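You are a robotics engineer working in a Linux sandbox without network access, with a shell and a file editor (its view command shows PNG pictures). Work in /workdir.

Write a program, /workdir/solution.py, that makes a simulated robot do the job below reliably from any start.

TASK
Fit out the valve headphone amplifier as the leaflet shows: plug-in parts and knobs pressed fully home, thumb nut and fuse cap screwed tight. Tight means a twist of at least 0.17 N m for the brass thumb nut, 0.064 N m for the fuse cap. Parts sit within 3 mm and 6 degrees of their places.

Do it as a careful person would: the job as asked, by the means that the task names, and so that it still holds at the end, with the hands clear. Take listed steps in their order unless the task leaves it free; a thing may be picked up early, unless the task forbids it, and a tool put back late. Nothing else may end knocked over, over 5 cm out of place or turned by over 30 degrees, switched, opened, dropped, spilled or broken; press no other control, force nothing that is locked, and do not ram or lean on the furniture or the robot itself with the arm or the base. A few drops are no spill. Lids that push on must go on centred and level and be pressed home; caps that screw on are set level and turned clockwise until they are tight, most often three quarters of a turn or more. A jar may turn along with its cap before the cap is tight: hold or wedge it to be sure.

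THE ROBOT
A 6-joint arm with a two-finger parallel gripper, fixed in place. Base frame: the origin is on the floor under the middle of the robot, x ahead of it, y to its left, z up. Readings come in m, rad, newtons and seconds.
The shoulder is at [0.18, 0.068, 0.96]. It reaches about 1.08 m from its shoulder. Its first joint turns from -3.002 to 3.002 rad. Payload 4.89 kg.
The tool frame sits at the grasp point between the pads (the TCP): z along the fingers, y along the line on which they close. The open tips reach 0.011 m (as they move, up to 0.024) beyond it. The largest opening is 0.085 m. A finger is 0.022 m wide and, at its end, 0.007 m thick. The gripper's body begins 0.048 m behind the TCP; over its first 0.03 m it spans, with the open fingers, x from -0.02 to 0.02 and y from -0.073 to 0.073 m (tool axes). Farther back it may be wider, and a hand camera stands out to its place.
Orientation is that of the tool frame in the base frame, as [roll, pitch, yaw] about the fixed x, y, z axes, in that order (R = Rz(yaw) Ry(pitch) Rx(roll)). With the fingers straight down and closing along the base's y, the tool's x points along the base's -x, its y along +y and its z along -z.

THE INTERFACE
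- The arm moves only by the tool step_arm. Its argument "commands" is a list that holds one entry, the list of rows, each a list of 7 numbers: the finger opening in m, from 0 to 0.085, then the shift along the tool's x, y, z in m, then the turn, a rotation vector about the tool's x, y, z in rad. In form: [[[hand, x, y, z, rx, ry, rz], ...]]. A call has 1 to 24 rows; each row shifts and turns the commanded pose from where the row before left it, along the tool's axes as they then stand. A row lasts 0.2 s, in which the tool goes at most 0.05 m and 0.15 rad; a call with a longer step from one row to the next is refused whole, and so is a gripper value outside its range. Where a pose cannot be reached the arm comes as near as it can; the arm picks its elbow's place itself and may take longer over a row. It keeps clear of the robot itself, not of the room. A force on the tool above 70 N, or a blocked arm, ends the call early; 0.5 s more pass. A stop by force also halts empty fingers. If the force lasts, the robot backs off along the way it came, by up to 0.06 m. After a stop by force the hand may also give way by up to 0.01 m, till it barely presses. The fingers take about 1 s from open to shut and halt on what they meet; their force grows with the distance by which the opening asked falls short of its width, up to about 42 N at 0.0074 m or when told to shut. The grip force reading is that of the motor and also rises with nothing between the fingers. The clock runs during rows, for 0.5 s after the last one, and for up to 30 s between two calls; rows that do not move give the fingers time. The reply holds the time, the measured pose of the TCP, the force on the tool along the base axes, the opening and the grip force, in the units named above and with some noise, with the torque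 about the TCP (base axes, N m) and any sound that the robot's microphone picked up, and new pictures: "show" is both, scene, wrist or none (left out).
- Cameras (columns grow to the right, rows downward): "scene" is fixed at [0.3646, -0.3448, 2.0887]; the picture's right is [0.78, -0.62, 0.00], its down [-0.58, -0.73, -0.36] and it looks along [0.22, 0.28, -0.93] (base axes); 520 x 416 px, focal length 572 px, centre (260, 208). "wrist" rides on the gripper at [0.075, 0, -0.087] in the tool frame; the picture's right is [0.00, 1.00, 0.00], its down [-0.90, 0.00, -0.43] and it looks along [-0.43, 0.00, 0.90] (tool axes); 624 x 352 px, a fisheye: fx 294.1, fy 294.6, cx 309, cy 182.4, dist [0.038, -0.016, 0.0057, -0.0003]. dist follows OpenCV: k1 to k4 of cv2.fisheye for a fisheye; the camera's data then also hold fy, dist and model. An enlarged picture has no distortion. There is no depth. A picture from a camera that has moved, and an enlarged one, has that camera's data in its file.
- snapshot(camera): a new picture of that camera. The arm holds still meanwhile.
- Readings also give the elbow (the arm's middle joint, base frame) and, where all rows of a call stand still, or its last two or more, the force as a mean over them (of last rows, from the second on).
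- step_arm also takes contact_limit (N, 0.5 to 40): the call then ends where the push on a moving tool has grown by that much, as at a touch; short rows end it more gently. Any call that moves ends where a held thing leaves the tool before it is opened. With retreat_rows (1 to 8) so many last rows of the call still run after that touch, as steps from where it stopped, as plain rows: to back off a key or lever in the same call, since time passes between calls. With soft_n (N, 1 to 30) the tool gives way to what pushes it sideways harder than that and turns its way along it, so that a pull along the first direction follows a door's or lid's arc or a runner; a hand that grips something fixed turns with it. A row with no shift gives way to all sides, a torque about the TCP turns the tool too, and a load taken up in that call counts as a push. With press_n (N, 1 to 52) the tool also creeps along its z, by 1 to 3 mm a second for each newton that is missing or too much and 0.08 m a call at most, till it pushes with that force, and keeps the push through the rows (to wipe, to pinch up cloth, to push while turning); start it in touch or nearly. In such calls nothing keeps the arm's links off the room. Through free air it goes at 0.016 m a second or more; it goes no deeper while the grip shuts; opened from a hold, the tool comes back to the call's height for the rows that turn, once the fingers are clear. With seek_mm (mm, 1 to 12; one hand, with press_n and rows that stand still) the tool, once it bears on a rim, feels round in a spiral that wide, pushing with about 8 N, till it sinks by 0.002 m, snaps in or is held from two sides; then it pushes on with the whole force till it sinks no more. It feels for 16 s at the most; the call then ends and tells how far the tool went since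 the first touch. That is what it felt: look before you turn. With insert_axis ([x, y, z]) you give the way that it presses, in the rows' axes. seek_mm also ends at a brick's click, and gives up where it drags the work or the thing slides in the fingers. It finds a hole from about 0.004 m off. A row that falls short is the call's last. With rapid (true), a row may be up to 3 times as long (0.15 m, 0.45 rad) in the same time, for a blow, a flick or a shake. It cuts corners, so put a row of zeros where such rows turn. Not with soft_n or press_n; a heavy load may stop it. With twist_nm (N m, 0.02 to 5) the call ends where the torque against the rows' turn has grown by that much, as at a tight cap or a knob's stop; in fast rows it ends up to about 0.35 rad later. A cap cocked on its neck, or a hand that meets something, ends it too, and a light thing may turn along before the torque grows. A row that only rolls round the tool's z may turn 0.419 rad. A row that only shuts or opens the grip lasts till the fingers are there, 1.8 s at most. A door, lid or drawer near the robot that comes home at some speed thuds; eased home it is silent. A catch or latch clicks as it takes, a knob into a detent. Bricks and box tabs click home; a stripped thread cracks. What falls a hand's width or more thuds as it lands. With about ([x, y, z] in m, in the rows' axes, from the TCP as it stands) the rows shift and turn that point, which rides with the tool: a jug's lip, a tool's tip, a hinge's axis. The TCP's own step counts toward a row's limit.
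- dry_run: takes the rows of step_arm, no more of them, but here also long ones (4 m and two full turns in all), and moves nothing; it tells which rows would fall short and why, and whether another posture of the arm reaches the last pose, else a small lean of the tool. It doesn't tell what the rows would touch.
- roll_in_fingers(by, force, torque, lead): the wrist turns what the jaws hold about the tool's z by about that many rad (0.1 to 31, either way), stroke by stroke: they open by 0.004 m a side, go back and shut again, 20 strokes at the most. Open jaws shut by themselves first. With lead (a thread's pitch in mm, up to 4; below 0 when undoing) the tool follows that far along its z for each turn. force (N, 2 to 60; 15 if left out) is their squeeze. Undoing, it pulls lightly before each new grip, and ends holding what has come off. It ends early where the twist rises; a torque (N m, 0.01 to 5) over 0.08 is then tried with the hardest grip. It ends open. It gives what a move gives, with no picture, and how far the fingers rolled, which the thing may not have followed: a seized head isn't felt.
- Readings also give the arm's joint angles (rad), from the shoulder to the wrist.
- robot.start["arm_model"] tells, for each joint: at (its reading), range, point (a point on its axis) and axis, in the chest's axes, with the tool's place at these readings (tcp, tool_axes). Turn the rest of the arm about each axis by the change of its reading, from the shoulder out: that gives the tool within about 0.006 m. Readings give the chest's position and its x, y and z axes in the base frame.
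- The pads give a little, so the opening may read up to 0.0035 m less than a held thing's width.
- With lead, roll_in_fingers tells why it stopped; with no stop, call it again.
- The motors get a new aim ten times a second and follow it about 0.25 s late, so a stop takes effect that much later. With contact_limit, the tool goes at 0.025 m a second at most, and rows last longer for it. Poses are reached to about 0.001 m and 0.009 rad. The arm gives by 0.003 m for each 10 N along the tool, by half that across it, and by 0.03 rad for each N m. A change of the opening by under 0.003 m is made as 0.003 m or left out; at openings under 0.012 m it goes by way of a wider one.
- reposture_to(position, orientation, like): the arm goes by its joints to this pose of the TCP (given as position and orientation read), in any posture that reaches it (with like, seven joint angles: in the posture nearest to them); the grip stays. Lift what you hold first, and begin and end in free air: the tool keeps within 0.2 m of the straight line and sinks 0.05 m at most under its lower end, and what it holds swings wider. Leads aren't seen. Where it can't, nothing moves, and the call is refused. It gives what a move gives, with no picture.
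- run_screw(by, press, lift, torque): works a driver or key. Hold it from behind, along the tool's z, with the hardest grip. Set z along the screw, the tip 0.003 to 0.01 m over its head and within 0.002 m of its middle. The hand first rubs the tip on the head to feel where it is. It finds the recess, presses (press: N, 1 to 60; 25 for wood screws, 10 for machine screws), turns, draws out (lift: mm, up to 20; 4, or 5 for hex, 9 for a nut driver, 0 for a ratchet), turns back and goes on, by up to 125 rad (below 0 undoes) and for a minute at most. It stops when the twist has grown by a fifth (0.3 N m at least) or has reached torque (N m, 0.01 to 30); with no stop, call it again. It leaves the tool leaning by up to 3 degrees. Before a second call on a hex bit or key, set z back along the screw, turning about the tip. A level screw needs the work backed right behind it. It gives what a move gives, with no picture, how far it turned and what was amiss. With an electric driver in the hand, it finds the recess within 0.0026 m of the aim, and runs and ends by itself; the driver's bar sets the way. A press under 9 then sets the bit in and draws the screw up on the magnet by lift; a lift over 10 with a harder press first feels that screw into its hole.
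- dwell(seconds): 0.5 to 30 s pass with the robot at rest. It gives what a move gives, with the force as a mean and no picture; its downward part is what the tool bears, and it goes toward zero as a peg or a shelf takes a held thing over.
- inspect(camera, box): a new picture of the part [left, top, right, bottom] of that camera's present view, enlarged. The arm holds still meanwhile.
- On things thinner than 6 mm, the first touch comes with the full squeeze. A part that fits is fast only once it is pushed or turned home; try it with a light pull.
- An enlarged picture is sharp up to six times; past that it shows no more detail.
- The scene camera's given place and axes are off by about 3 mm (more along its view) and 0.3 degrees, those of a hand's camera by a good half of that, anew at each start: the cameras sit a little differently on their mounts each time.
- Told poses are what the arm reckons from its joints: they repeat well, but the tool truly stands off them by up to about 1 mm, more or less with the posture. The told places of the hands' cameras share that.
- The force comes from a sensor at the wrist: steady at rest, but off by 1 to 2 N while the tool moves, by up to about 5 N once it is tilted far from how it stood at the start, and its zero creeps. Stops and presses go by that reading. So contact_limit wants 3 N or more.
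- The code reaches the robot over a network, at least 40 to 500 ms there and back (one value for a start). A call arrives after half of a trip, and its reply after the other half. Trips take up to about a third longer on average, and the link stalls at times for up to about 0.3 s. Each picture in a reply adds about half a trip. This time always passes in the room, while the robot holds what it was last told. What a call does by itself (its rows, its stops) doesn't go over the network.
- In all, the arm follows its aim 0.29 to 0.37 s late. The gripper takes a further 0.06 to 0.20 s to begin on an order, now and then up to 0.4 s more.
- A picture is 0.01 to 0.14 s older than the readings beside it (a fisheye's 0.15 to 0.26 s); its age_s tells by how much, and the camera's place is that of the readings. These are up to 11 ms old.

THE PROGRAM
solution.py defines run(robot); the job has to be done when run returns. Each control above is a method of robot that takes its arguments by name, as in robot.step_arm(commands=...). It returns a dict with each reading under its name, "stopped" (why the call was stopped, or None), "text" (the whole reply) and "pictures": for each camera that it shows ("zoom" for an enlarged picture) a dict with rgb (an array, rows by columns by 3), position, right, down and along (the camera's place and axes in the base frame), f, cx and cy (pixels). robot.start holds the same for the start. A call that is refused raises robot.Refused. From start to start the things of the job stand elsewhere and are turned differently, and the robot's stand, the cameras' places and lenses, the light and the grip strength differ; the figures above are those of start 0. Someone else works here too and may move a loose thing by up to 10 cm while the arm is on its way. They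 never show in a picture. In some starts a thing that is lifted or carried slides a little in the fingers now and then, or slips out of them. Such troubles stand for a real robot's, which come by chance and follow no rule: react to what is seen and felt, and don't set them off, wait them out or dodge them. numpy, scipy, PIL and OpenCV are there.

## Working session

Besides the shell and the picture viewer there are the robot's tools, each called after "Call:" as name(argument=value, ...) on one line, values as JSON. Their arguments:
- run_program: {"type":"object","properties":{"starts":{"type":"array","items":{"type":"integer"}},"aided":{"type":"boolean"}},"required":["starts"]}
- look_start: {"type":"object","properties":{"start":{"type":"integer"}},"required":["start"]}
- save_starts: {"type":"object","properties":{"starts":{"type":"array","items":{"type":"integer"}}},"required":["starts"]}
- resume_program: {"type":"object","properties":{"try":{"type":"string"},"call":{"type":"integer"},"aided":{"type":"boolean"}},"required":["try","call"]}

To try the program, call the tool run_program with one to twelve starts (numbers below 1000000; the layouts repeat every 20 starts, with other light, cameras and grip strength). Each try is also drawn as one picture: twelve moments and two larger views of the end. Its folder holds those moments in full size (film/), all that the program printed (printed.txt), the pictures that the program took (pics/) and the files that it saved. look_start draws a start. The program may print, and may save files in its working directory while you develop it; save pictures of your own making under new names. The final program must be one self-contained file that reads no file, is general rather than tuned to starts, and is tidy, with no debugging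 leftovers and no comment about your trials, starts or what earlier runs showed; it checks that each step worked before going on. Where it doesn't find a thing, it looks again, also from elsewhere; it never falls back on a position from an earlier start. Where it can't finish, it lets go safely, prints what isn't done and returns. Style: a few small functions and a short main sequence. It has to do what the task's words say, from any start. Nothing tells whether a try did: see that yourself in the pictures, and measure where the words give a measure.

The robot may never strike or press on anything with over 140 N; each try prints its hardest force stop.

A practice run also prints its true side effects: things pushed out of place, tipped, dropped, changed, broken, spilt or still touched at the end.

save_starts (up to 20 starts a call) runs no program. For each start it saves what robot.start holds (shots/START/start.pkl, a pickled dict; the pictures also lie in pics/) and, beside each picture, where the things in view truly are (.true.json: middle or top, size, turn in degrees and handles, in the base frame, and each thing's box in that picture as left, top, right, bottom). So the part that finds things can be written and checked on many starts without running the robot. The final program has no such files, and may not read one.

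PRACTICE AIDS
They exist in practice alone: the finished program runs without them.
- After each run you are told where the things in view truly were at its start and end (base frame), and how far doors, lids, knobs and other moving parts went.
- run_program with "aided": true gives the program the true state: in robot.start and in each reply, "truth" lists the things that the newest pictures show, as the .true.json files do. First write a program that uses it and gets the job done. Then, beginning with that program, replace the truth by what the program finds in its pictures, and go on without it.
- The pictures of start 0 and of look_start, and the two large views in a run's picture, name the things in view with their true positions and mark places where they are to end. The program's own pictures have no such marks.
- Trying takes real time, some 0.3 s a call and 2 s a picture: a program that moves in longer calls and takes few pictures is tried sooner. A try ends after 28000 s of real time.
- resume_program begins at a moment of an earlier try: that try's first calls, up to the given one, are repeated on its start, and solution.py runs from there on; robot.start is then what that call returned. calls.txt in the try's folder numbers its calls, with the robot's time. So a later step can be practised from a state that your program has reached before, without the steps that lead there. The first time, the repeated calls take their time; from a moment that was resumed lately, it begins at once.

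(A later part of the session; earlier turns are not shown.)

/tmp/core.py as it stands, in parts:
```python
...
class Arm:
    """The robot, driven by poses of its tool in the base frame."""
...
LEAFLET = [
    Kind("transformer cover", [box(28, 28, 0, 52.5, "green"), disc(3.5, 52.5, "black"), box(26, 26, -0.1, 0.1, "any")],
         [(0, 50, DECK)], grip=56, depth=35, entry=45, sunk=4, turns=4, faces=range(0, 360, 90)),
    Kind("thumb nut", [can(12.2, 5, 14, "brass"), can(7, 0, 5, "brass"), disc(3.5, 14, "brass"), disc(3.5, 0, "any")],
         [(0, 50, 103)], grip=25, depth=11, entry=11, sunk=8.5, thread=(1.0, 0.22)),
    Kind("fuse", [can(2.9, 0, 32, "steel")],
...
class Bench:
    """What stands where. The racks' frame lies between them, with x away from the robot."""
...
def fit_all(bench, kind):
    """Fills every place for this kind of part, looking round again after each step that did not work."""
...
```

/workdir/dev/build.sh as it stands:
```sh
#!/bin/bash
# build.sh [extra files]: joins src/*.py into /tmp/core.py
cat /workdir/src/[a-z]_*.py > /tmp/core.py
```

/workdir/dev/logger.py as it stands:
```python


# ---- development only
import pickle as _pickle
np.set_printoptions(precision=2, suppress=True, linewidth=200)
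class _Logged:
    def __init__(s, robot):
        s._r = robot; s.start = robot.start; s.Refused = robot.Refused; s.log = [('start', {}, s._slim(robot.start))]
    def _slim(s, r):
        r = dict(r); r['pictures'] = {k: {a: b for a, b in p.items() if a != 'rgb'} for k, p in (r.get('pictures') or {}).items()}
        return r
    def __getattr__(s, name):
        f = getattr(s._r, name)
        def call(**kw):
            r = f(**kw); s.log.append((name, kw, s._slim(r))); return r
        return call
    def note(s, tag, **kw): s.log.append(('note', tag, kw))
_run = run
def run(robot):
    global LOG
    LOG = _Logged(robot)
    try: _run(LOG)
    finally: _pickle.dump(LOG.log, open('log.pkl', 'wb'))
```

```bash
cd /workdir && sed -n 800,1185p solution.py
```

```text
    def hunt(self, kind, views):
        """Examines the likeliest leads to a part. None if it is at none of them."""
        tried, finds, others = [], [(0.4, None)], self.things() + self.surroundings
        for guess, ways in sorted(self.leads(kind, views), key=lambda lead: -overall(views, lead[0], others)):
            if len(tried) < 5 and not near(tried, guess.middle, 5) and finds[-1][0] < 0.55:
                tried.append(guess)
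                finds.append(self.examine(ways))
        return max(finds, key=lambda find: find[0])[1]

    def examine(self, ways):
        """Measures from three sides a part that rests in about one of these ways: score and part."""
        guess, kind = ways[0], ways[0].kind
        views = [self.arm.view(guess.middle, guess.top / 2 + 45, 360, swing, 0.1) for swing in (-1.5, 0, 1.5)]
        others = near(self.things(), guess.middle, 150)
        matches = sorted((best_match(views, [way], 15, others) for way in ways), key=lambda match: -match[0])
        fits = []
        for _, way in matches[:8]:
            tip, spans = 0.05 * (way.lying or not way.round), (kind.grip / 6, 3, 1.5, 0.7)
            body = fit(views, way, (20, 20, 3, tip, tip, 6 * tip), frame(way.middle), others, spans)
            rolls = range(0, 360 // kind.turns, 3) if kind.keyed and way.lying else [0]
            fits += [body.at(pose) for pose in body.pose @ spins(rolls)]
        part = max(fits, key=lambda body: evidence(views, body, others))
        return overall(views, part, others), part


# ---------------------------------------------------------------- planning

PITCHES = np.radians([0, 7, 14, 21, 30, 38, 45, 52, 60, 75, 90])
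MOST_TILT = 1.15
SLACK = 12
COLLISION = 1000

# grasp: the tool's pose in the part's frame; target: the pose that the part is to have
Move = namedtuple("Move", "cost part grasp target")


def grasps(part):
    """Tool poses in the part's frame, with the pads round one of its ends and clear of what it lies on."""
    kind = part.kind
    for pitch, end in product(np.r_[PITCHES, -PITCHES[1:]], (np.eye(4), upside_down(part))):
        along = part.top - kind.depth + 4 * np.cos(pitch) + 11 * abs(np.sin(pitch))
        aside = 0 if part.upright else max(0, 4 * abs(np.sin(pitch)) + 11 * np.cos(pitch) + 2 - part.half[0, 0])
        grasp = (frame((-np.sign(pitch) * aside, 0, along)) @ pointing_down(0, pitch)
                 @ frame((4 - finger_reach(kind.grip)) * UP))
        if part.lying:
            yield from end @ frame(turn=heading((part.pose @ end)[2]) * UP) @ spins((0, 180)) @ grasp
        else:
            yield from end @ spins(kind.faces) @ grasp


def gaps(tool, points, bodies):
    """How near the points that ride with the tool, or the wrist, come to each solid."""
    points, wrist = put(tool, points), posture(tool)[2]
    return np.concatenate([np.minimum(body.distance(points).min(0), body.distance(wrist).min(0) - WRIST_RADIUS)
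                           for body in bodies])


def lean(tools, most):
    """The cost of each tool pose's tilt. The fingers have to close level."""
    tilt = tilt_of(tools)
    return np.where((tilt < most) & (np.abs(tools[..., 2, 1]) < 0.2), 75 * tilt ** 2, np.inf)


def awkwardness(tool, hand, bodies):
    """How ill a tool pose suits the arm and how near the hand, given as points, comes to the bodies."""
    spare, roll, _ = posture(raised(tool, 50))
    if spare < 0 or abs(roll) > LAST_JOINT - 0.1:
        return np.inf
    room = gaps(tool, hand, bodies)
    crowding = COLLISION * (room <= 0).sum() + 100 * np.exp(-room.clip(0) / 3).sum()
    return crowding + 30 * np.exp(-spare / 20) + 0.3 * roll ** 2


def plan(bench, part, target, turns=ANY_WAY, most_tilt=MOST_TILT):
    """The grasp that best suits both the part's present pose and its target, in one of so many turns."""
    hand, costs = gripper(part.kind.grip + SLACK).cloud(10), {}
    here, there = (near(bench.obstacles(but=part), pose[:3, 3], 260) for pose in (part.pose, target))

    def cost(tool, bodies):
        key = (tool.round(2) + 0).tobytes()
        if key not in costs:
            costs[key] = awkwardness(tool, hand, bodies)
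        return costs[key]

    holds, targets = np.array(list(grasps(part))), target @ spins(range(0, 360, 360 // turns))
    leans = lean(part.pose @ holds, MOST_TILT) + lean(targets[:, None] @ holds, most_tilt)
    best = Move(np.inf, part, None, None)
    for turn, hold in zip(*np.unravel_index(leans.argsort(None), leans.shape)):
        if leans[turn, hold] >= best.cost:
            break
        total = leans[turn, hold] + cost(part.pose @ holds[hold], here) + cost(targets[turn] @ holds[hold], there)
        if total < best.cost:
            best = Move(total, part, holds[hold], targets[turn])
    return best


def free_spots(bench, part):
    """The three roomiest spots on the near side of the table, each facing the robot."""
    spots = put(bench.racks.pose, list(product((-185, -160), range(-280, 281, 40), [0])))
    room = np.min([body.distance(spots + 60 * UP).min(1) for body in bench.things(but=part) + bench.clutter], axis=0)
    return [frame(spot, heading(-spot) * UP) for spot in spots[np.argsort(-room)[:3]]]


def cheapest(moves):
    return min(moves, key=lambda move: move.cost)


def next_move(bench, kind):
    """The move that fits a part of this kind and True; else one that puts it down handier and False."""
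    parts = [part for part in bench.loose if part.kind is kind]
    if not parts:
        raise Trouble("it is not to be seen")
    home = bench.homes(kind)[0]
    best = cheapest(plan(bench, part, home, kind.turns, 0.03 if kind.thread else MOST_TILT) for part in parts)
    if best.cost < COLLISION:
        return best, True
    for rest in [on_its_side(parts[0])] if kind.slot else [np.eye(4), on_its_side(parts[0])]:
        aside = cheapest(plan(bench, part, spot @ rest) for part in parts for spot in free_spots(bench, part))
        if aside.cost < COLLISION:
            return aside, False
    raise Trouble("it is not to be reached")


# ---------------------------------------------------------------- handling

ATTEMPTS = 8
FIRM = 30       # N, enough to bed a part that has snapped in
MATCH = 0.55    # the share of its outline that a picture has to show of a part


def travel(bench, goal, load=None):
    """Takes the tool up, across and down to the goal, high enough to clear everything even if its load slides."""
    arm, bodies = bench.arm, bench.obstacles()
    riders = [(gripper(max(arm.hand, arm.opening)).cloud(10), 0)]
    riders += [(load.cloud(8), 0.7 * load.kind.depth)] if load else []
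    for height in np.arange(TABLE + 110, TABLE + 330, 15):
        start, end = (raised(pose, max(0, height - pose[2, 3])) for pose in (arm.aim, goal))
        if all(gaps(raised(pose, -sag), points, near(bodies, pose[:3, 3], 300)).min() > 14
               for pose, (points, sag) in product(path(start, end, 20), riders)):
            break
    if not arm.move(start, end, goal, step=25 if load else 45):
        raise Trouble(arm.halt)


def holding(arm, kind):
    return arm.hand == 0 and abs(arm.opening - kind.grip) < 2.5


def check_hold(arm, kind):
    if not holding(arm, kind):
        raise Trouble("it is not in the fingers")


def between_fingers(arm, part):
    """The gripped part in the tool's frame. The fingers centre it."""
    held = part.at(inv(arm.tool) @ part.pose)
    return held.at(frame((0, -held.middle[1], 0)) @ held.pose)


def let_go(arm, kind):
    arm.grip(kind.grip + SLACK)
    arm.move(raised(arm.aim, kind.depth + 35), step=20)


def close_up(arm, part):
    return arm.picture(put(part.pose, part.top / 2 * UP), part.top / 2 + 35)


def pick(bench, part, grasp):
    """Measures the part from close by, grips and lifts it. Gives the part as held, in the tool's frame."""
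    arm, kind = bench.arm, part.kind
    arm.hand = kind.grip + SLACK
    travel(bench, raised(part.pose @ grasp, kind.depth + 35))
    bench.loose.remove(part)
    view, others = close_up(arm, part), bench.things()
    seen = view.search(part, 4, others)[1]
    seen = fit([view], seen, (20, 20, 0, 0, 0, 0.3 * (part.lying or not part.round)), frame(seen.middle), others)
    if view.agreement(seen, others) < MATCH:
        raise Trouble("it is not where it was")
    part.pose = seen.pose
    arm.move(raised(part.pose @ grasp, kind.depth + 8))
    if not arm.move(part.pose @ grasp, contact_limit=6):
        raise Trouble("the fingers met something")
    arm.grip(0)
    check_hold(arm, kind)
    held = between_fingers(arm, part)
    if not arm.move(raised(arm.aim, kind.entry + 15 if kind.slot else 20), step=10, contact_limit=15):
        raise Trouble(arm.halt)
    return held


def in_hand(arm, held):
    """Looks how far the part has slid between the fingers. A slanting hand also sees how it leans."""
    check_hold(arm, held.kind)
    part, tries = held.at(arm.tool @ held.pose), []
    view = arm.picture(put(part.pose, (part.top / 2 - 5) * UP), part.top / 2 + 30)
    plumb = frame(arm.place) @ pointing_down(heading(arm.tool[:3, 1]) - np.pi / 2)
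    for basis, slide in product((plumb, arm.tool), range(-9, held.kind.depth, 3)):
        way = basis[:3, 2]
        seen = fit([view], part.at(frame(slide * way) @ part.pose), (0, 1, 5, 0, 0, 0), basis, spans=(2, 1, 0.6))
        tries.append((view.agreement(seen), way * (way @ (seen.place - part.place))))
    score, slid = max(tries, key=lambda entry: entry[0] - 0.01 * norm(entry[1]))
    seen = part.at(frame(slid) @ part.pose)
    if tilt_of(arm.tool) > 0.5:
        seen = fit([view], seen, (3, 1, 5, 0, 0.1, 0), plumb, spans=(3, 2, 1, 0.6))
        score = view.agreement(seen)
    if score < MATCH:
        raise Trouble("it sits askew in the fingers")
    return between_fingers(arm, seen)


def set_down(bench, held, target):
    """Lowers the held part till it rests, and lets go of it."""
    arm, tool = bench.arm, target @ inv(held.pose)
    travel(bench, raised(tool, held.kind.entry + 15 if held.kind.slot else 20), held)
    arm.move(raised(tool, -9), step=2.5, contact_limit=4)
    arm.press(1, 3)
    let_go(arm, held.kind)
    arm.rise()


def recheck_chassis(bench, point, load):
    """Measures the chassis again from close by. Gives the change of its pose."""
    view, others = bench.arm.picture(point, 100), [load, *bench.things(but=bench.chassis)]
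    seen = fit([view], bench.chassis, (3, 3, 0, 0, 0, 0.01), frame(point), others)
    if view.agreement(seen, others) < 0.5:
        raise Trouble("the chassis is not where it was")
    return bench.move_chassis(seen.pose)


def standing_proud(arm, held, target):
    """How far the held part stands above its place."""
    return (arm.tool @ held.pose - target)[2, 3]


def twiddle(bench, held, target, step, idle):
    """Turns the pressed part bit by bit, the way that its socket twists it. True once its pins are at their holes."""
    arm, hand = bench.arm, gripper(held.kind.grip + SLACK).cloud(10)
    for _ in range(32):
        if (arm.twist - idle) * np.sign(step) < -0.05:
            step *= -0.6
        if standing_proud(arm, held, target) < held.kind.sunk or abs(step) < 0.007:
            return True
        change = target @ frame(turn=step * UP) @ inv(target)
        if awkwardness(change @ arm.aim, hand, bench.things()) > COLLISION:
            break
        arm.press(12, 4, change)
    return False


def push_in(bench, held, target, way_round, **feeling):
    """Lowers the held part and pushes it into its place. False if it does not find the way in."""
    arm, kind, home = bench.arm, held.kind, target @ inv(held.pose)
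    arm.move(*[raised(home, kind.entry + 4)] * 3)
    arm.heard, idle = "", arm.twist
    arm.move(raised(home, -2), step=2.5, contact_limit=4)
    if kind.snap or standing_proud(arm, held, target) > kind.sunk:
        arm.press(12 if kind.snap else 8, 10, **feeling)
    check_hold(arm, kind)
    if standing_proud(arm, held, target) < kind.sunk or kind.keyed and twiddle(bench, held, target, way_round, idle):
        for force in range(21, kind.snap + 1, 9):
            arm.press(min(force, FIRM) if "snap" in arm.heard else force, 6)
    found = "snap" in arm.heard or standing_proud(arm, held, target) < (4 if kind.snap else kind.sunk)
    arm.press(2, 5)
    return found


def seat(bench, held, target):
    """Gets the held part into its place, measuring both anew for each try. Gives the part as seated."""
    arm = bench.arm
    for feeling, way_round in product(({}, {"seek_mm": 4}), (0.026, -0.026)):
        arm.move(raised(target @ inv(held.pose), held.kind.entry + 20))
        held = in_hand(arm, held)
        target = recheck_chassis(bench, target[:3, 3], held.at(arm.tool @ held.pose)) @ target
        if push_in(bench, held, target, way_round, **feeling):
            return held.at(target)
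        arm.move(raised(arm.aim, held.kind.entry + 20 - standing_proud(arm, held, target)), step=8)
    raise Trouble("it does not go in")


def thumb(arm, part):
    """Presses on the part's top with the shut finger tips."""
    top = arm.aim.copy()
    tips = put(top, [(x, 0, finger_reach(0)) for x in (0, -11, 11)])
    lowest = tips[:, 2].min()
    top[:3, 3] += put(part.pose, part.top * UP) - (*tips[tips[:, 2] < lowest + 6].mean(0)[:2], lowest)
    arm.grip(0)
    arm.move(raised(top, part.kind.entry + 3))
    if arm.move(raised(top, -6), step=2.5, contact_limit=4):
        raise Trouble("it is not in its place")
    arm.press(36, 15)
    proud = arm.place[2] - top[2, 3]
    arm.press(2, 5)
    arm.move(raised(top, 35), step=20)
    arm.grip(part.kind.grip + SLACK)
    if proud > 1.5 and "snap" not in arm.heard:
        raise Trouble("it does not go home")


def screw(arm, angle, pitch, torque):
    """Turns the part between the fingers clockwise. True if the wrist has felt the torque."""
    arm.read(arm.call("roll_in_fingers", by=angle, force=30, torque=torque, lead=pitch))
    return "torque asked for" in arm.halt


def tighten(arm, kind):
    """Screws the held part down till the wrist feels its torque, and nips it up till it has settled."""
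    pitch, torque = kind.thread
    if not any(screw(arm, 31, pitch, torque) for _ in range(4)):
        raise Trouble("it does not tighten")
    firm = [screw(arm, 2, pitch, share * torque) for share in (1.2, 1.2, 1.2, 1)]
    if not any(firm):
        raise Trouble("it does not stay tight")


def confirm(bench, part):
    """Looks whether the part sits in its place."""
    view, others = close_up(bench.arm, part), bench.things()
    seen = fit([view], part, (1, 0, 5, 0, 0, 0), frame(part.place, heading(bench.arm.tool[:3, 1]) * UP), others)
    if view.agreement(seen, others) < MATCH:
        raise Trouble("it does not sit in its place")
    bench.fitted.append(part)


def install(bench, held, target):
    """Carries the held part to its place, makes it fast there and checks the result."""
    arm, kind = bench.arm, held.kind
    travel(bench, raised(target @ inv(held.pose), kind.entry + 20), held)
    part = seat(bench, held, target)
    if kind.thread:
        tighten(arm, kind)
    let_go(arm, kind)
    if kind.snap and "snap" not in arm.heard:
        thumb(arm, part)
    confirm(bench, part)


def advance(bench, kind):
    """Fits a part of this kind, or puts it down so that it can be fitted next time."""
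    move, final = next_move(bench, kind)
    held = pick(bench, move.part, move.grasp)
    try:
        (install if final else set_down)(bench, held, move.target)
    except Trouble:
        if holding(bench.arm, kind):
            set_down(bench, held, move.part.pose)
            bench.loose.append(move.part)
        raise
    if not final:
        bench.loose.append(bench.examine([held.at(move.target)])[1])


def recover(bench, kind, swing):
    """Lets go of what is still held, once it rests, takes the hand up and looks at everything afresh."""
    arm, standing = bench.arm, [part for part in bench.loose if part.upright]
    if holding(arm, kind):
        arm.move(raised(arm.aim, TABLE - arm.place[2]), step=2.5, contact_limit=4)
    arm.grip(kind.grip + SLACK)
    arm.rise()
    arm.hand = WIDE_OPEN
    bench.take_stock(bench.look_round(swing), lambda sought: ([part for part in standing if part.kind is sought], 5))


def fit_all(bench, kind):
    """Fills every place for this kind of part, looking round again after each step that did not work."""
    for attempt in range(ATTEMPTS):
        try:
            advance(bench, kind)
        except Trouble as trouble:
            print(f"{kind.name}: {trouble}")
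            recover(bench, kind, (0, 0.6, -0.6)[attempt % 3])
        if not bench.homes(kind):
            return
    raise Trouble(f"the {kind.name} cannot be fitted")


def run(robot):
    arm, to_do = Arm(robot), list(LEAFLET)
    try:
        bench = Bench(arm)
        while to_do:
            fit_all(bench, to_do[0])
            to_do.pop(0)
    except Trouble as trouble:
        print(f"Stopped, as {trouble}. Not done: {', '.join(kind.name for kind in to_do)}.")
    arm.rise()
```

```bash
cd /workdir && cat dev/rv.py | head -60; echo ----; cat dev/mk.sh; echo ----; ls dev; echo; grep -n "# DEV" src/*.py | cut -c1-220
```

```text
from logs import *
def events(run):
    """notes with the newest picture before them"""
    d=f'/workdir/runs/{run}'; log=pickle.load(open(d+'/log.pkl','rb')); files=sorted(glob.glob(d+'/pics/*zoom.png'),key=lambda f:int(f.split('/')[-1].split('_')[0])); k=-1; call=-1; shot=None; out=[]; mount=C.CAMERA
    for name,kw,r in log:
        if name=='note':
            mount=r.get('mount',mount); out.append(dict(r,tag=kw,shot=shot,call=call,t=last['t'],mount=mount,last=last)); continue
        call+=1
        if 'position' in r: last=r
        if 'zoom' in r['pictures']:
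            k+=1; shot=dict(meta=r['pictures']['zoom'],file=files[k],tool=tool_of(last),opening=1000*last['grip_width'],truth=truth_of(r))
    return out
def load(e):
    s=e['shot']; s['pic']=dict(s['meta'],rgb=np.array(Image.open(s['file']).convert('RGB'))); return s,view(s,e['mount'])
def calls(run,a=0,b=9999):
    log=[x for x in pickle.load(open(f'/workdir/runs/{run}/log.pkl','rb'))]; c=-1
    for name,kw,r in log:
        if name=='note':
            if a<=c<=b: print('    note',kw,{k:(round(float(v),2) if isinstance(v,float) else v) for k,v in r.items() if not (isinstance(v,np.ndarray) and v.ndim==2)})
            continue
        c+=1
        if a<=c<=b:
            o={k:v for k,v in kw.items() if k not in('commands','camera','insert_axis')}
            if 'position' in r: print(c,name[:4],len(kw['commands'][0]) if 'commands' in kw else '',o,'t',r['t'],1000*np.array(r['position']),'F',r['wrist_force'],'w %.1f'%(1000*r['grip_width']),r.get('heard',''),(r['stopped'] or '')[:150])
            else: print(c,name)
if __name__=='__main__': calls(sys.argv[1],*map(int,sys.argv[2:]))
----
#!/bin/bash
cd /workdir; dev/build.sh; cat src/[a-z]_*.py dev/logger.py "$@" > solution.py; python3 -c "import ast;ast.parse(open('solution.py').read())"; wc -l solution.py
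----
ba.py
base.py
bench.py
build.sh
col.py
e1.py
e2.py
e3.py
e4.py
e5.py
e6.py
e7.py
exp_cover.py
exp_state.txt
exp_tight.py
exp_twist.py
fin.py
final.sh
final_a.py
final_b.py
final_c.py
final_d.py
gen.py
inj_cover.py
inj_drop.py
inj_twist.py
lay.py
layouts.pkl
logger.py
logs.py
meas.py
mem.py
mk.sh
prof.py
rv.py
side.py
sm.py
snap.py
src_v1
src_v2
src_v3
src_v4
src_v5
src_v6
t1.py
t10.py
t11.py
t12.py
t13.py
t14.py
t15.py
t16.py
t17.py
t18.py
t19.py
t2.py
t20.py
t21.py
t22.py
t23.py
t24.py
t25.py
t26.py
t27.py
t28.py
t29.py
t3.py
t30.py
t31.py
t32.py
t33.py
t34.py
t35.py
t36.py
t37.py
t38.py
t39.py
t4.py
t40.py
t41.py
t42.py
t43.py
t44.py
t45.py
t5.py
t6.py
t7.py
t8.py
t9.py
yaw.py

src/e_bench.py:102:        LOG.note("furniture", chassis=self.chassis.pose, racks=self.racks.pose, mount=arm.mount)  # DEV
src/e_bench.py:111:            LOG.note("found", name=kind.name, score=score, pose=part and part.pose)  # DEV
src/e_bench.py:164:        LOG.note("examined", name=kind.name, score=overall(views, part, others), pose=part.pose, ways=[way.pose for way in ways], mount=self.arm.mount)  # DEV
src/g_work.py:20:    LOG.note("travel", height=height)  # DEV
src/g_work.py:58:    LOG.note("pick", name=kind.name, score=view.agreement(seen, others), was=part.pose, seen=seen.pose, mount=arm.mount)  # DEV
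src/g_work.py:62:    LOG.note("fitted", pose=part.pose)  # DEV
src/g_work.py:89:    LOG.note("hand", name=held.kind.name, score=view.agreement(part), after=score, held=held.pose, seen=inv(arm.tool) @ seen.pose)  # DEV
src/g_work.py:109:    LOG.note("chassis", score=view.agreement(seen, others), was=bench.chassis.pose, seen=seen.pose, point=point)  # DEV
src/g_work.py:124:        LOG.note("twiddle", gap=standing_proud(arm, held, target), twist=arm.twist - idle, step=step)  # DEV
src/g_work.py:142:    LOG.note("touch", gap=standing_proud(arm, held, target))  # DEV
src/g_work.py:145:        LOG.note("touch", gap=standing_proud(arm, held, target) + 100 * len(feeling))  # DEV
src/g_work.py:152:    LOG.note("seat", name=kind.name, off=arm.place - home[:3, 3], heard=arm.heard)  # DEV
src/g_work.py:182:    LOG.note("thumb", off=arm.place - top[:3, 3], heard=arm.heard)  # DEV
src/g_work.py:209:    LOG.note("done", name=part.kind.name, score=view.agreement(part, others), after=view.agreement(seen, others), pose=part.pose, dz=seen.place[2] - part.place[2])  # DEV
src/g_work.py:231:    LOG.note("plan", name=kind.name, cost=move.cost, grasp=move.grasp, target=move.target, final=final)  # DEV
src/g_work.py:262:            LOG.note("trouble", name=kind.name, what=str(trouble))  # DEV
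```

```bash
cd /workdir && sed -n 18,60p runs/050_start256/calls.txt | tr '\n' ';' | cut -c1-1500; echo; echo; awk '{print $1,$2,$4}' runs/050_start252/calls.txt | sed -n '77,425p' | awk '{printf "%s:%s%s ", $1, substr($3,1,1), ($3=="inspect"?"@"$2:"")}' | cut -c1-3500
```

```text
18 37.8 s step_arm;19 38.2 s inspect;20 68.7 s step_arm;21 69.0 s inspect;22 70.9 s step_arm;23 73.8 s step_arm;24 75.8 s step_arm;25 77.8 s step_arm;26 84.5 s step_arm;27 85.7 s step_arm;28 87.1 s step_arm;29 87.5 s inspect;30 88.8 s inspect;31 91.5 s step_arm;32 96.7 s step_arm;33 99.7 s step_arm;34 101.6 s step_arm;35 104.4 s step_arm;36 105.8 s step_arm;37 106.1 s inspect;38 107.4 s inspect;39 110.1 s step_arm;40 115.4 s step_arm;41 117.4 s step_arm;42 119.4 s step_arm;43 121.4 s step_arm;44 121.7 s inspect;45 126.2 s step_arm;46 126.5 s inspect;47 128.4 s step_arm;48 130.4 s step_arm;49 132.6 s step_arm;50 134.5 s step_arm;51 140.2 s step_arm;52 141.6 s step_arm;53 141.9 s inspect;54 142.9 s inspect;55 145.6 s step_arm;56 147.6 s step_arm;57 149.6 s step_arm;58 216.6 s roll_in_fingers;59 281.5 s roll_in_fingers;60 317.9 s roll_in_fingers;


77:r 78:r 79:r 80:r 81:r 82:r 83:r 84:s 85:s 86:i@421.1 87:s 88:i@429.4 89:s 90:s 91:s 92:s 93:s 94:s 95:i@441.8 96:i@442.2 97:s 98:s 99:s 100:s 101:s 102:i@452.4 103:s 104:i@456.0 105:s 106:s 107:s 108:s 109:s 110:s 111:i@468.2 112:i@468.7 113:s 114:s 115:s 116:r 117:r 118:r 119:r 120:r 121:s 122:s 123:i@587.5 124:s 125:i@593.0 126:s 127:s 128:s 129:s 130:s 131:s 132:i@607.2 133:i@607.9 134:s 135:s 136:s 137:s 138:s 139:s 140:s 141:s 142:i@623.2 143:s 144:i@627.7 145:s 146:s 147:s 148:s 149:s 150:s 151:i@641.9 152:i@642.6 153:s 154:s 155:s 156:s 157:s 158:s 159:s 160:s 161:i@657.7 162:s 163:i@661.8 164:s 165:s 166:s 167:s 168:s 169:s 170:s 171:i@677.5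 172:i@678.3 173:s 174:s 175:s 176:s 177:s 178:s 179:s 180:s 181:i@693.6 182:s 183:i@698.7 184:s 185:s 186:s 187:s 188:s 189:s 190:s 191:i@714.3 192:i@715.0 193:s 194:s 195:s 196:s 197:s 198:s 199:s 200:s 201:i@730.3 202:s 203:i@737.6 204:s 205:s 206:s 207:s 208:s 209:s 210:s 211:i@754.2 212:i@754.9 213:s 214:s 215:s 216:s 217:s 218:s 219:i@769.9 220:s 221:i@775.8 222:s 223:s 224:s 225:s 226:s 227:s 228:i@789.8 229:i@790.5 230:s 231:s 232:s 233:s 234:s 235:s 236:i@806.4 237:s 238:i@811.1 239:s 240:s 241:s 242:s 243:s 244:s 245:s 246:i@827.6 247:i@828.6 248:s 249:s 250:s 251:s 252:s 253:s 254:s 255:s 256:s 257:s 258:s 259:s 260:s 261:s 262:s 263:s 264:s 265:s 266:s 267:s 268:s 269:s 270:s 271:s 272:s 273:s 274:s 275:s 276:s 277:s 278:s 279:s 280:s 281:s 282:s 283:s 284:s 285:s 286:i@886.5 287:i@887.4 288:s 289:s 290:s 291:s 292:s 293:s 294:s 295:s 296:s 297:s 298:s 299:s 300:s 301:s 302:s 303:s 304:s 305:s 306:s 307:s 308:s 309:s 310:s 311:s 312:s 313:s 314:s 315:s 316:s 317:s 318:s 319:s 320:s 321:s 322:s 323:s 324:s 325:s 326:i@946.4 327:i@947.4 328:s 329:s 330:s 331:s 332:s 333:s 334:s 335:s 336:i@964.1 337:s 338:i@967.8 339:s 340:s 341:s 342:s 343:s 344:s 345:s 346:i@984.4 347:i@985.3 348:s 349:s 350:s 351:s 352:s 353:s 354:s 355:s 356:i@1000.5 357:s 358:i@1010.1 359:s 360:s 361:s 362:s 363:s 364:s 365:i@1024.0 366:i@1024.6 367:s 368:s 369:s 370:s 371:s 372:s 373:s 374:s 375:s 376:s 377:s 378:s 379:s 380:i@1049.6 381:s 382:i@1058.2 383:s 384:s 385:s 386:s 387:s 388:s 389:i@1072.4 390:i@1073.1 391:s 392:s 393:s 394:s 395:s 396:s 397:s 398:s 399:s 400:s 401:s 402:s 403:s 404:i@1098.1 405:s 406:i@1105.3 407:s 408:s 409:s 410:s 411:s 412:s 413:i@1121.0 414:i@1121.7 415:s 416:s 417:s 418:s 419:s 420:s 421:s 422:s 423:s 424:i@1139.3 425:s 
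```

```bash
cd /workdir/dev && python3 rv.py 046_start167 19 56 2>&1 | cut -c1-230
```

```text
19 inspect
    note furniture {}
    note found {'name': 'transformer cover', 'score': 0.8}
    note found {'name': 'valve screen', 'score': 0.84}
    note found {'name': 'valve screen', 'score': 0.68}
    note found {'name': 'large valve', 'score': 0.76}
    note found {'name': 'large valve', 'score': 0.75}
    note found {'name': 'knob', 'score': 0.85}
    note found {'name': 'knob', 'score': 0.83}
    note found {'name': 'thumb nut', 'score': 0.84}
    note found {'name': 'capacitor', 'score': 0.82}
    note found {'name': 'capacitor', 'score': 0.78}
    note found {'name': 'fuse cap', 'score': 0.85}
    note found {'name': 'small valve', 'score': 0.87}
    note found {'name': 'small valve', 'score': 0.79}
    note found {'name': 'jack adapter', 'score': 0.84}
    note found {'name': 'fuse', 'score': 0.7}
    note plan {'name': 'transformer cover', 'cost': 5.17, 'final': True}
    note travel {'height': 850.0}
20 step 14 {} t 64.0 [ 321.7 -614.3  847.8] F [-0.4, 1.1, 0.6] w 68.4  
21 inspect
    note pick {'name': 'transformer cover', 'score': 0.93}
    note fitted {}
22 step 2 {} t 65.7 [ 320.7 -614.2  820.2] F [-0.6, 0.5, 1.0] w 68.4  
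23 step 2 {'contact_limit': 6} t 68.4 [ 320.8 -614.   777.6] F [-0.5, 0.6, 0.7] w 68.4  
24 step 3 {} t 70.2 [ 320.8 -614.   777.8] F [-0.3, 0.6, 0.6] w 56.1  
25 step 4 {'contact_limit': 15} t 72.0 [ 320.9 -613.9  797.6] F [-0.2, -0.1, -0.7] w 56.1  
    note travel {'height': 940.0}
26 step 17 {} t 77.0 [ 439.9 -657.8  892. ] F [-0.4, 0.8, -1.2] w 56.1  
27 step 2 {} t 78.2 [ 439.8 -657.9  892. ] F [-0.4, 0.6, -1.0] w 56.1  
28 inspect
    note hand {'name': 'transformer cover', 'score': 0.67, 'after': 0.94}
29 inspect
    note chassis {'score': 0.83, 'point': array([ 440.36, -658.28,  790.  ])}
30 step 6 {} t 81.8 [ 439.3 -658.5  876.8] F [0.2, 0.4, 0.1] w 56.1  
31 step 22 {'contact_limit': 4} t 87.1 [ 439.5 -657.8  827.6] F [1.1, 1.6, 1.1] w 56.1  stopped in row 22: the force on the tool changed by as much as was asked; the commanded pose now lies on the row's line, as far along as the t
    note touch {'gap': -0.02}
32 step 5 {'press_n': 2} t 88.9 [ 439.5 -657.8  827.6] F [0.3, 1.2, 0.6] w 56.1  
    note seat {'name': 'transformer cover', 'off': array([ 0.03,  0.11, -0.02]), 'heard': ''}
33 step 3 {} t 90.7 [ 439.5 -657.7  827.6] F [0.4, 1.0, 0.8] w 68.1  
34 step 5 {} t 92.5 [ 439.8 -657.8  897.3] F [-0.6, 0.8, 0.1] w 68.1  
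35 inspect
    note done {'name': 'transformer cover', 'score': 0.87, 'after': 0.91, 'dz': -0.07}
    note plan {'name': 'thumb nut', 'cost': 51.97, 'final': True}
    note travel {'height': 850.0}
36 step 12 {} t 97.3 [ 581.7 -391.6  812.9] F [-1.1, 0.6, 0.2] w 37.2  
37 inspect
    note pick {'name': 'thumb nut', 'score': 0.86}
    note fitted {}
38 step 2 {} t 99.0 [ 580.7 -390.7  786.3] F [-0.3, 0.0, 0.4] w 37.2  
39 step 2 {'contact_limit': 6} t 100.8 [ 580.7 -390.7  767.2] F [-0.3, 0.2, 0.6] w 37.2  
40 step 3 {} t 102.5 [ 580.7 -390.7  767.3] F [0.0, 0.1, 0.7] w 25.2  
41 step 4 {'contact_limit': 15} t 104.4 [ 580.5 -390.6  787.6] F [0.0, 0.0, -0.2] w 25.2  
    note travel {'height': 910.0}
42 step 22 {} t 110.6 [ 439.5 -657.6  901.9] F [-0.7, 0.5, 0.9] w 25.2  
43 step 2 {} t 111.8 [ 439.6 -657.6  901.8] F [-0.8, -0.1, 0.9] w 25.2  
44 inspect
    note hand {'name': 'thumb nut', 'score': 0.65, 'after': 0.85}
45 inspect
    note chassis {'score': 0.88, 'point': array([ 439.93, -658.49,  843.  ])}
46 step 6 {} t 115.0 [ 439.6 -657.6  886. ] F [-0.8, 0.4, 0.6] w 25.2  
47 step 8 {'contact_limit': 4} t 116.9 [ 439.9 -657.6  876.6] F [-0.1, -0.8, 0.9] w 25.2  stopped in row 6: the force on the tool changed by as much as was asked; the commanded pose now lies on the row's line, as far along as the 
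    note touch {'gap': 6.1}
48 step 5 {'press_n': 2} t 118.7 [ 439.9 -657.6  876.6] F [-0.7, -0.2, 0.7] w 25.2  
    note seat {'name': 'thumb nut', 'off': array([-0.07,  0.33,  6.1 ]), 'heard': ''}
49 roll  {'by': 31, 'force': 30, 'torque': 0.22, 'lead': 1.0} t 186.3 [ 440.8 -658.2  875. ] F [-0.9, 0.0, -0.3] w 38.1  
50 roll  {'by': 31, 'force': 30, 'torque': 0.22, 'lead': 1.0} t 251.9 [ 440.5 -658.5  872.7] F [0.0, 0.0, 0.4] w 38.1  
51 roll  {'by': 31, 'force': 30, 'torque': 0.22, 'lead': 1.0} t 287.8 [ 440.6 -658.5  872.2] F [0.0, 0.3, 0.0] w 38.1  the twist at the wrist rose to the torque asked for
52 roll  {'by': 2, 'force': 30, 'torque': 0.264, 'lead': 1.0} t 300.6 [ 440.6 -658.4  872.2] F [0.4, 0.8, -0.1] w 38.1  the twist at the wrist rose to the torque asked for
53 roll  {'by': 2, 'force': 30, 'torque': 0.264, 'lead': 1.0} t 319.7 [ 440.8 -658.6  872.2] F [-0.6, 0.3, 0.6] w 38.4  
54 roll  {'by': 2, 'force': 30, 'torque': 0.264, 'lead': 1.0} t 341.0 [ 440.6 -658.3  872.2] F [-0.2, 1.1, 0.3] w 38.4  the twist at the wrist rose to the torque asked for
55 roll  {'by': 2, 'force': 30, 'torque': 0.22, 'lead': 1.0} t 353.6 [ 440.6 -658.2  872.3] F [-0.3, 0.7, 0.4] w 38.1  the twist at the wrist rose to the torque asked for
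56 step 3 {} t 355.0 [ 440.6 -658.2  872.3] F [-0.1, 1.1, -0.1] w 38.1  
```

```bash
cd /workdir && ls runs/050_start252/pics | grep -v json | tr '\n' ' ' | cut -c1-1800; ls *.py dev/mont.py 2>/dev/null; cat mont.py 2>/dev/null | head -20
```

```text
000_scene.png 000_wrist.png 002_zoom.png 005_zoom.png 007_zoom.png 010_zoom.png 012_zoom.png 014_zoom.png 017_zoom.png 019_zoom.png 023_zoom.png 026_zoom.png 030_zoom.png 033_zoom.png 035_zoom.png 037_zoom.png 040_zoom.png 042_zoom.png 045_zoom.png 049_zoom.png 053_zoom.png 055_zoom.png 058_zoom.png 060_zoom.png 069_zoom.png 070_zoom.png 078_zoom.png 080_zoom.png 089_zoom.png 090_zoom.png 108_zoom.png 110_zoom.png 118_zoom.png 119_zoom.png 125_zoom.png 127_zoom.png 135_zoom.png 136_zoom.png 149_zoom.png 151_zoom.png 159_zoom.png 160_zoom.png 169_zoom.png 171_zoom.png 179_zoom.png 180_zoom.png 189_zoom.png 191_zoom.png 200_zoom.png 201_zoom.png 210_zoom.png 212_zoom.png 221_zoom.png 222_zoom.png 231_zoom.png 233_zoom.png 242_zoom.png 243_zoom.png 250_zoom.png 252_zoom.png 259_zoom.png 260_zoom.png 268_zoom.png 270_zoom.png 278_zoom.png 279_zoom.png 320_zoom.png 321_zoom.png 361_zoom.png 362_zoom.png 371_zoom.png 373_zoom.png 382_zoom.png 383_zoom.png 392_zoom.png 394_zoom.png 401_zoom.png 402_zoom.png 417_zoom.png 419_zoom.png 426_zoom.png 427_zoom.png 442_zoom.png 444_zoom.png 451_zoom.png 452_zoom.png 462_zoom.png 
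mont.py
solution.py
import sys
from PIL import Image, ImageDraw
def mont(files,out,cols=3,scale=1.0,label=True):
    ims=[Image.open(f).convert('RGB') if isinstance(f,str) else Image.fromarray(f) for f in files]
    if scale!=1: ims=[i.resize((int(i.width*scale),int(i.height*scale)),Image.LANCZOS) for i in ims]
    w=max(i.width for i in ims);h=max(i.height for i in ims)
    rows=(len(ims)+cols-1)//cols
    M=Image.new('RGB',(w*cols,h*rows))
    d=ImageDraw.Draw(M)
    for k,i in enumerate(ims):
        M.paste(i,((k%cols)*w,(k//cols)*h))
        if label: d.text(((k%cols)*w+2,(k//cols)*h+2),files[k].split('/')[-1] if isinstance(files[k],str) else str(k),fill=(255,255,0))
    M.save(out)
if __name__=='__main__':
    mont(sys.argv[4:],sys.argv[1],int(sys.argv[2]),float(sys.argv[3]))
```

```bash
cd /workdir && cat dev/exp_cover.py; echo ----; cat dev/logger.py; echo ---; cat runs/048_start243/printed.txt | head; cat runs/048_start243/calls.txt | tail -5; ls runs/048_start243
```

```text
def run(robot):
    r = robot.snapshot(camera="wrist")
    print(robot.start["text"][:600])
    print([t for t in r["truth"] if t["name"] == "transformer cover"])
----


# ---- development only
import pickle as _pickle
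np.set_printoptions(precision=2, suppress=True, linewidth=200)
class _Logged:
    def __init__(s, robot):
        s._r = robot; s.start = robot.start; s.Refused = robot.Refused; s.log = [('start', {}, s._slim(robot.start))]
    def _slim(s, r):
        r = dict(r); r['pictures'] = {k: {a: b for a, b in p.items() if a != 'rgb'} for k, p in (r.get('pictures') or {}).items()}
        return r
    def __getattr__(s, name):
        f = getattr(s._r, name)
        def call(**kw):
            r = f(**kw); s.log.append((name, kw, s._slim(r))); return r
        return call
    def note(s, tag, **kw): s.log.append(('note', tag, kw))
_run = run
def run(robot):
    global LOG
    LOG = _Logged(robot)
    try: _run(LOG)
    finally: _pickle.dump(LOG.log, open('log.pkl', 'wb'))
---
brass thumb nut [-46.0] | T 0.18 rolled 0.0 ok  [-46.0] | T 0.22 rolled 0.0 ok  [-46.0] | T 0.26 rolled 0.0 ok  [-46.0] | T 0.26 rolled 0.0 ok  [-46.0]
77 390.6 s snapshot
78 403.1 s roll_in_fingers
79 403.2 s snapshot
80 416.0 s roll_in_fingers
81 416.1 s snapshot
calls.txt
film
film.png
pics
printed.txt
solution.py
```

```bash
cd /workdir && P=runs/050_start256/pics; ls $P | grep zoom.png | sed -n 10,17p | tr '\n' ' '; python3 mont.py /tmp/m256.png 3 0.8 $(ls $P/*zoom.png | sed -n 10,15p)
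```

```text
027_zoom.png 037_zoom.png 038_zoom.png 048_zoom.png 049_zoom.png 057_zoom.png 060_zoom.png 068_zoom.png 
```

View /tmp/m256.png

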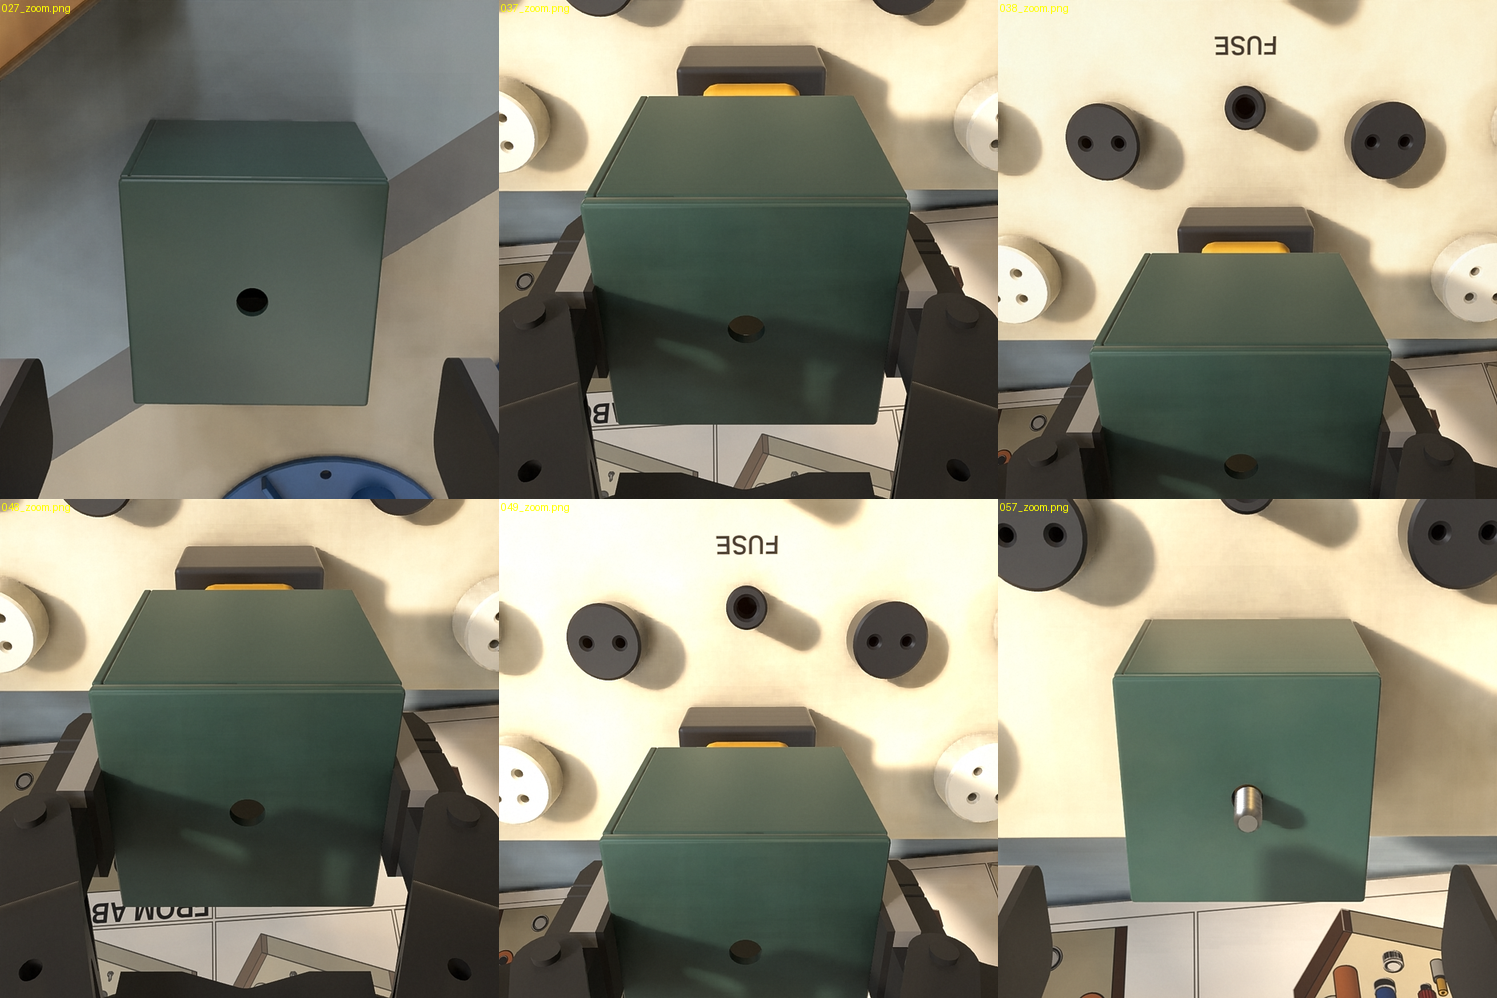

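```bash
cd /workdir && cat > dev/exp_first.py <<'E'


# ---- development only: stop after the cover
LEAFLET_ALL = LEAFLET
def _run(robot):
    arm = Arm(robot)
    bench = Bench(arm)
    fit_all(bench, LEAFLET[0])
E
dev/mk.sh dev/exp_first.py
```

```text
1232 solution.py
```

Call:
run_program(starts=[243,247,256], aided=true)

```text
start 243: the program ran to its end; ended at 90 s after 36 calls; force stops 0; side effects: none; picture: runs/051_start243/film.png
truly, at the start (base frame, m): amplifier chassis middle [0.491, -0.603, 0.797], turned -133.0 degrees; valve screen middle [0.476, -0.42, 0.778], turned -117.0 degrees; valve screen middle [0.35, -0.395, 0.778], turned -108.0 degrees; transformer cover middle [0.545, -0.25, 0.766], turned 128.0 degrees; fuse middle [0.555, -0.357, 0.778], turned -135.0 degrees; large valve middle [0.679, -0.481, 0.815], turned -135.0 degrees; small valve middle [0.636, -0.438, 0.796], turned -135.0 degrees; capacitor middle [0.595, -0.397, 0.791], turned -135.0 degrees; control knob middle [0.711, -0.388, 0.749], turned 180.0 degrees; large valve middle [0.375, -0.785, 0.815], turned -135.0 degrees; small valve middle [0.332, -0.742, 0.796], turned -135.0 degrees; capacitor middle [0.291, -0.701, 0.791], turned -135.0 degrees; control knob middle [0.327, -0.534, 0.749], turned 132.0 degrees; brass thumb nut middle [0.404, -0.435, 0.747], turned -7.0 degrees; fuse cap middle [0.171, -0.605, 0.752], turned -74.0 degrees; jack adapter middle [0.251, -0.661, 0.77], turned -135.0 degrees
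truly, at the end (base frame, m): amplifier chassis middle [0.491, -0.603, 0.797], turned -133.0 degrees; valve screen middle [0.476, -0.42, 0.778], turned -117.0 degrees; valve screen middle [0.35, -0.395, 0.778], turned -108.0 degrees; transformer cover middle [0.527, -0.638, 0.816], turned 137.0 degrees; fuse middle [0.555, -0.357, 0.778], turned -135.0 degrees; large valve middle [0.679, -0.481, 0.815], turned -135.0 degrees; small valve middle [0.636, -0.438, 0.796], turned -135.0 degrees; capacitor middle [0.595, -0.397, 0.791], turned -135.0 degrees; control knob middle [0.711, -0.388, 0.749], turned 180.0 degrees; large valve middle [0.375, -0.785, 0.815], turned -135.0 degrees; small valve middle [0.332, -0.742, 0.796], turned -135.0 degrees; capacitor middle [0.291, -0.701, 0.791], turned -135.0 degrees; control knob middle [0.327, -0.534, 0.749], turned 132.0 degrees; brass thumb nut middle [0.404, -0.435, 0.747], turned -7.0 degrees; fuse cap middle [0.171, -0.605, 0.752], turned -74.0 degrees; jack adapter middle [0.251, -0.661, 0.77], turned -135.0 degrees

start 247: the program ran to its end; ended at 97 s after 35 calls; force stops 0; side effects: none; picture: runs/051_start247/film.png
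truly, at the start (base frame, m): amplifier chassis middle [0.473, -0.697, 0.797], turned 40.0 degrees; valve screen middle [0.283, -0.53, 0.778], turned -154.0 degrees; valve screen middle [0.434, -0.42, 0.778], turned 140.0 degrees; transformer cover middle [0.322, -0.614, 0.766], turned 64.0 degrees; fuse middle [0.52, -0.463, 0.778], turned -135.0 degrees; large valve middle [0.643, -0.587, 0.815], turned -135.0 degrees; small valve middle [0.601, -0.544, 0.796], turned -135.0 degrees; capacitor middle [0.56, -0.503, 0.791], turned -135.0 degrees; control knob middle [0.393, -0.564, 0.749], turned 34.0 degrees; large valve middle [0.339, -0.891, 0.815], turned -135.0 degrees; small valve middle [0.297, -0.849, 0.796], turned -135.0 degrees; capacitor middle [0.256, -0.808, 0.791], turned -135.0 degrees; control knob middle [0.275, -0.703, 0.749], turned 125.0 degrees; brass thumb nut middle [0.582, -0.391, 0.747], turned 10.0 degrees; fuse cap middle [0.18, -0.71, 0.752], turned -45.0 degrees; jack adapter middle [0.216, -0.767, 0.77], turned -135.0 degrees
truly, at the end (base frame, m): amplifier chassis middle [0.473, -0.697, 0.797], turned 40.0 degrees; valve screen middle [0.283, -0.53, 0.778], turned -154.0 degrees; valve screen middle [0.434, -0.42, 0.778], turned 140.0 degrees; transformer cover middle [0.441, -0.658, 0.816], turned 40.0 degrees; fuse middle [0.52, -0.463, 0.778], turned -135.0 degrees; large valve middle [0.643, -0.587, 0.815], turned -135.0 degrees; small valve middle [0.601, -0.544, 0.796], turned -135.0 degrees; capacitor middle [0.56, -0.503, 0.791], turned -135.0 degrees; control knob middle [0.393, -0.564, 0.749], turned 34.0 degrees; large valve middle [0.339, -0.891, 0.815], turned -135.0 degrees; small valve middle [0.297, -0.849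, 0.796], turned -135.0 degrees; capacitor middle [0.256, -0.808, 0.791], turned -135.0 degrees; control knob middle [0.275, -0.703, 0.749], turned 125.0 degrees; brass thumb nut middle [0.582, -0.391, 0.747], turned 10.0 degrees; fuse cap middle [0.18, -0.71, 0.752], turned -45.0 degrees; jack adapter middle [0.216, -0.767, 0.77], turned -135.0 degrees

start 256: the program ran to its end; ended at 101 s after 36 calls; force stops 0; side effects: none; picture: runs/051_start256/film.png
truly, at the start (base frame, m): amplifier chassis middle [0.366, 0.672, 0.797], turned -49.0 degrees; valve screen middle [0.224, 0.967, 0.778], turned 131.0 degrees; valve screen middle [0.323, 0.506, 0.778], turned -175.0 degrees; transformer cover middle [0.084, 0.836, 0.766], turned -171.0 degrees; large valve middle [0.269, 0.891, 0.815], turned -45.0 degrees; small valve middle [0.226, 0.849, 0.796], turned -45.0 degrees; capacitor middle [0.185, 0.808, 0.791], turned -45.0 degrees; control knob middle [0.097, 0.693, 0.749], turned -50.0 degrees; large valve middle [0.573, 0.587, 0.815], turned -45.0 degrees; small valve middle [0.53, 0.544, 0.796], turned -45.0 degrees; capacitor middle [0.489, 0.503, 0.791], turned -45.0 degrees; control knob middle [0.17, 0.598, 0.749], turned -31.0 degrees; brass thumb nut middle [0.262, 0.528, 0.747], turned -58.0 degrees; fuse cap middle [0.534, 0.451, 0.752], turned 82.0 degrees; jack adapter middle [0.449, 0.463, 0.77], turned -45.0 degrees
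truly, at the end (base frame, m): amplifier chassis middle [0.366, 0.672, 0.797], turned -49.0 degrees; valve screen middle [0.224, 0.967, 0.778], turned 131.0 degrees; valve screen middle [0.323, 0.506, 0.778], turned -175.0 degrees; transformer cover middle [0.404, 0.704, 0.816], turned 130.0 degrees; fuse middle [0.145, 0.767, 0.778], turned -45.0 degrees; large valve middle [0.269, 0.891, 0.815], turned -45.0 degrees; small valve middle [0.226, 0.849, 0.796], turned -45.0 degrees; capacitor middle [0.185, 0.808, 0.791], turned -45.0 degrees; control knob middle [0.097, 0.693, 0.749], turned -50.0 degrees; large valve middle [0.573, 0.587, 0.815], turned -45.0 degrees; small valve middle [0.53, 0.544, 0.796], turned -45.0 degrees; capacitor middle [0.489, 0.503, 0.791], turned -45.0 degrees; control knob middle [0.17, 0.598, 0.749], turned -31.0 degrees; brass thumb nut middle [0.262, 0.528, 0.747], turned -58.0 degrees; fuse cap middle [0.534, 0.451, 0.752], turned 82.0 degrees; jack adapter middle [0.449, 0.463, 0.77], turned -45.0 degrees
```

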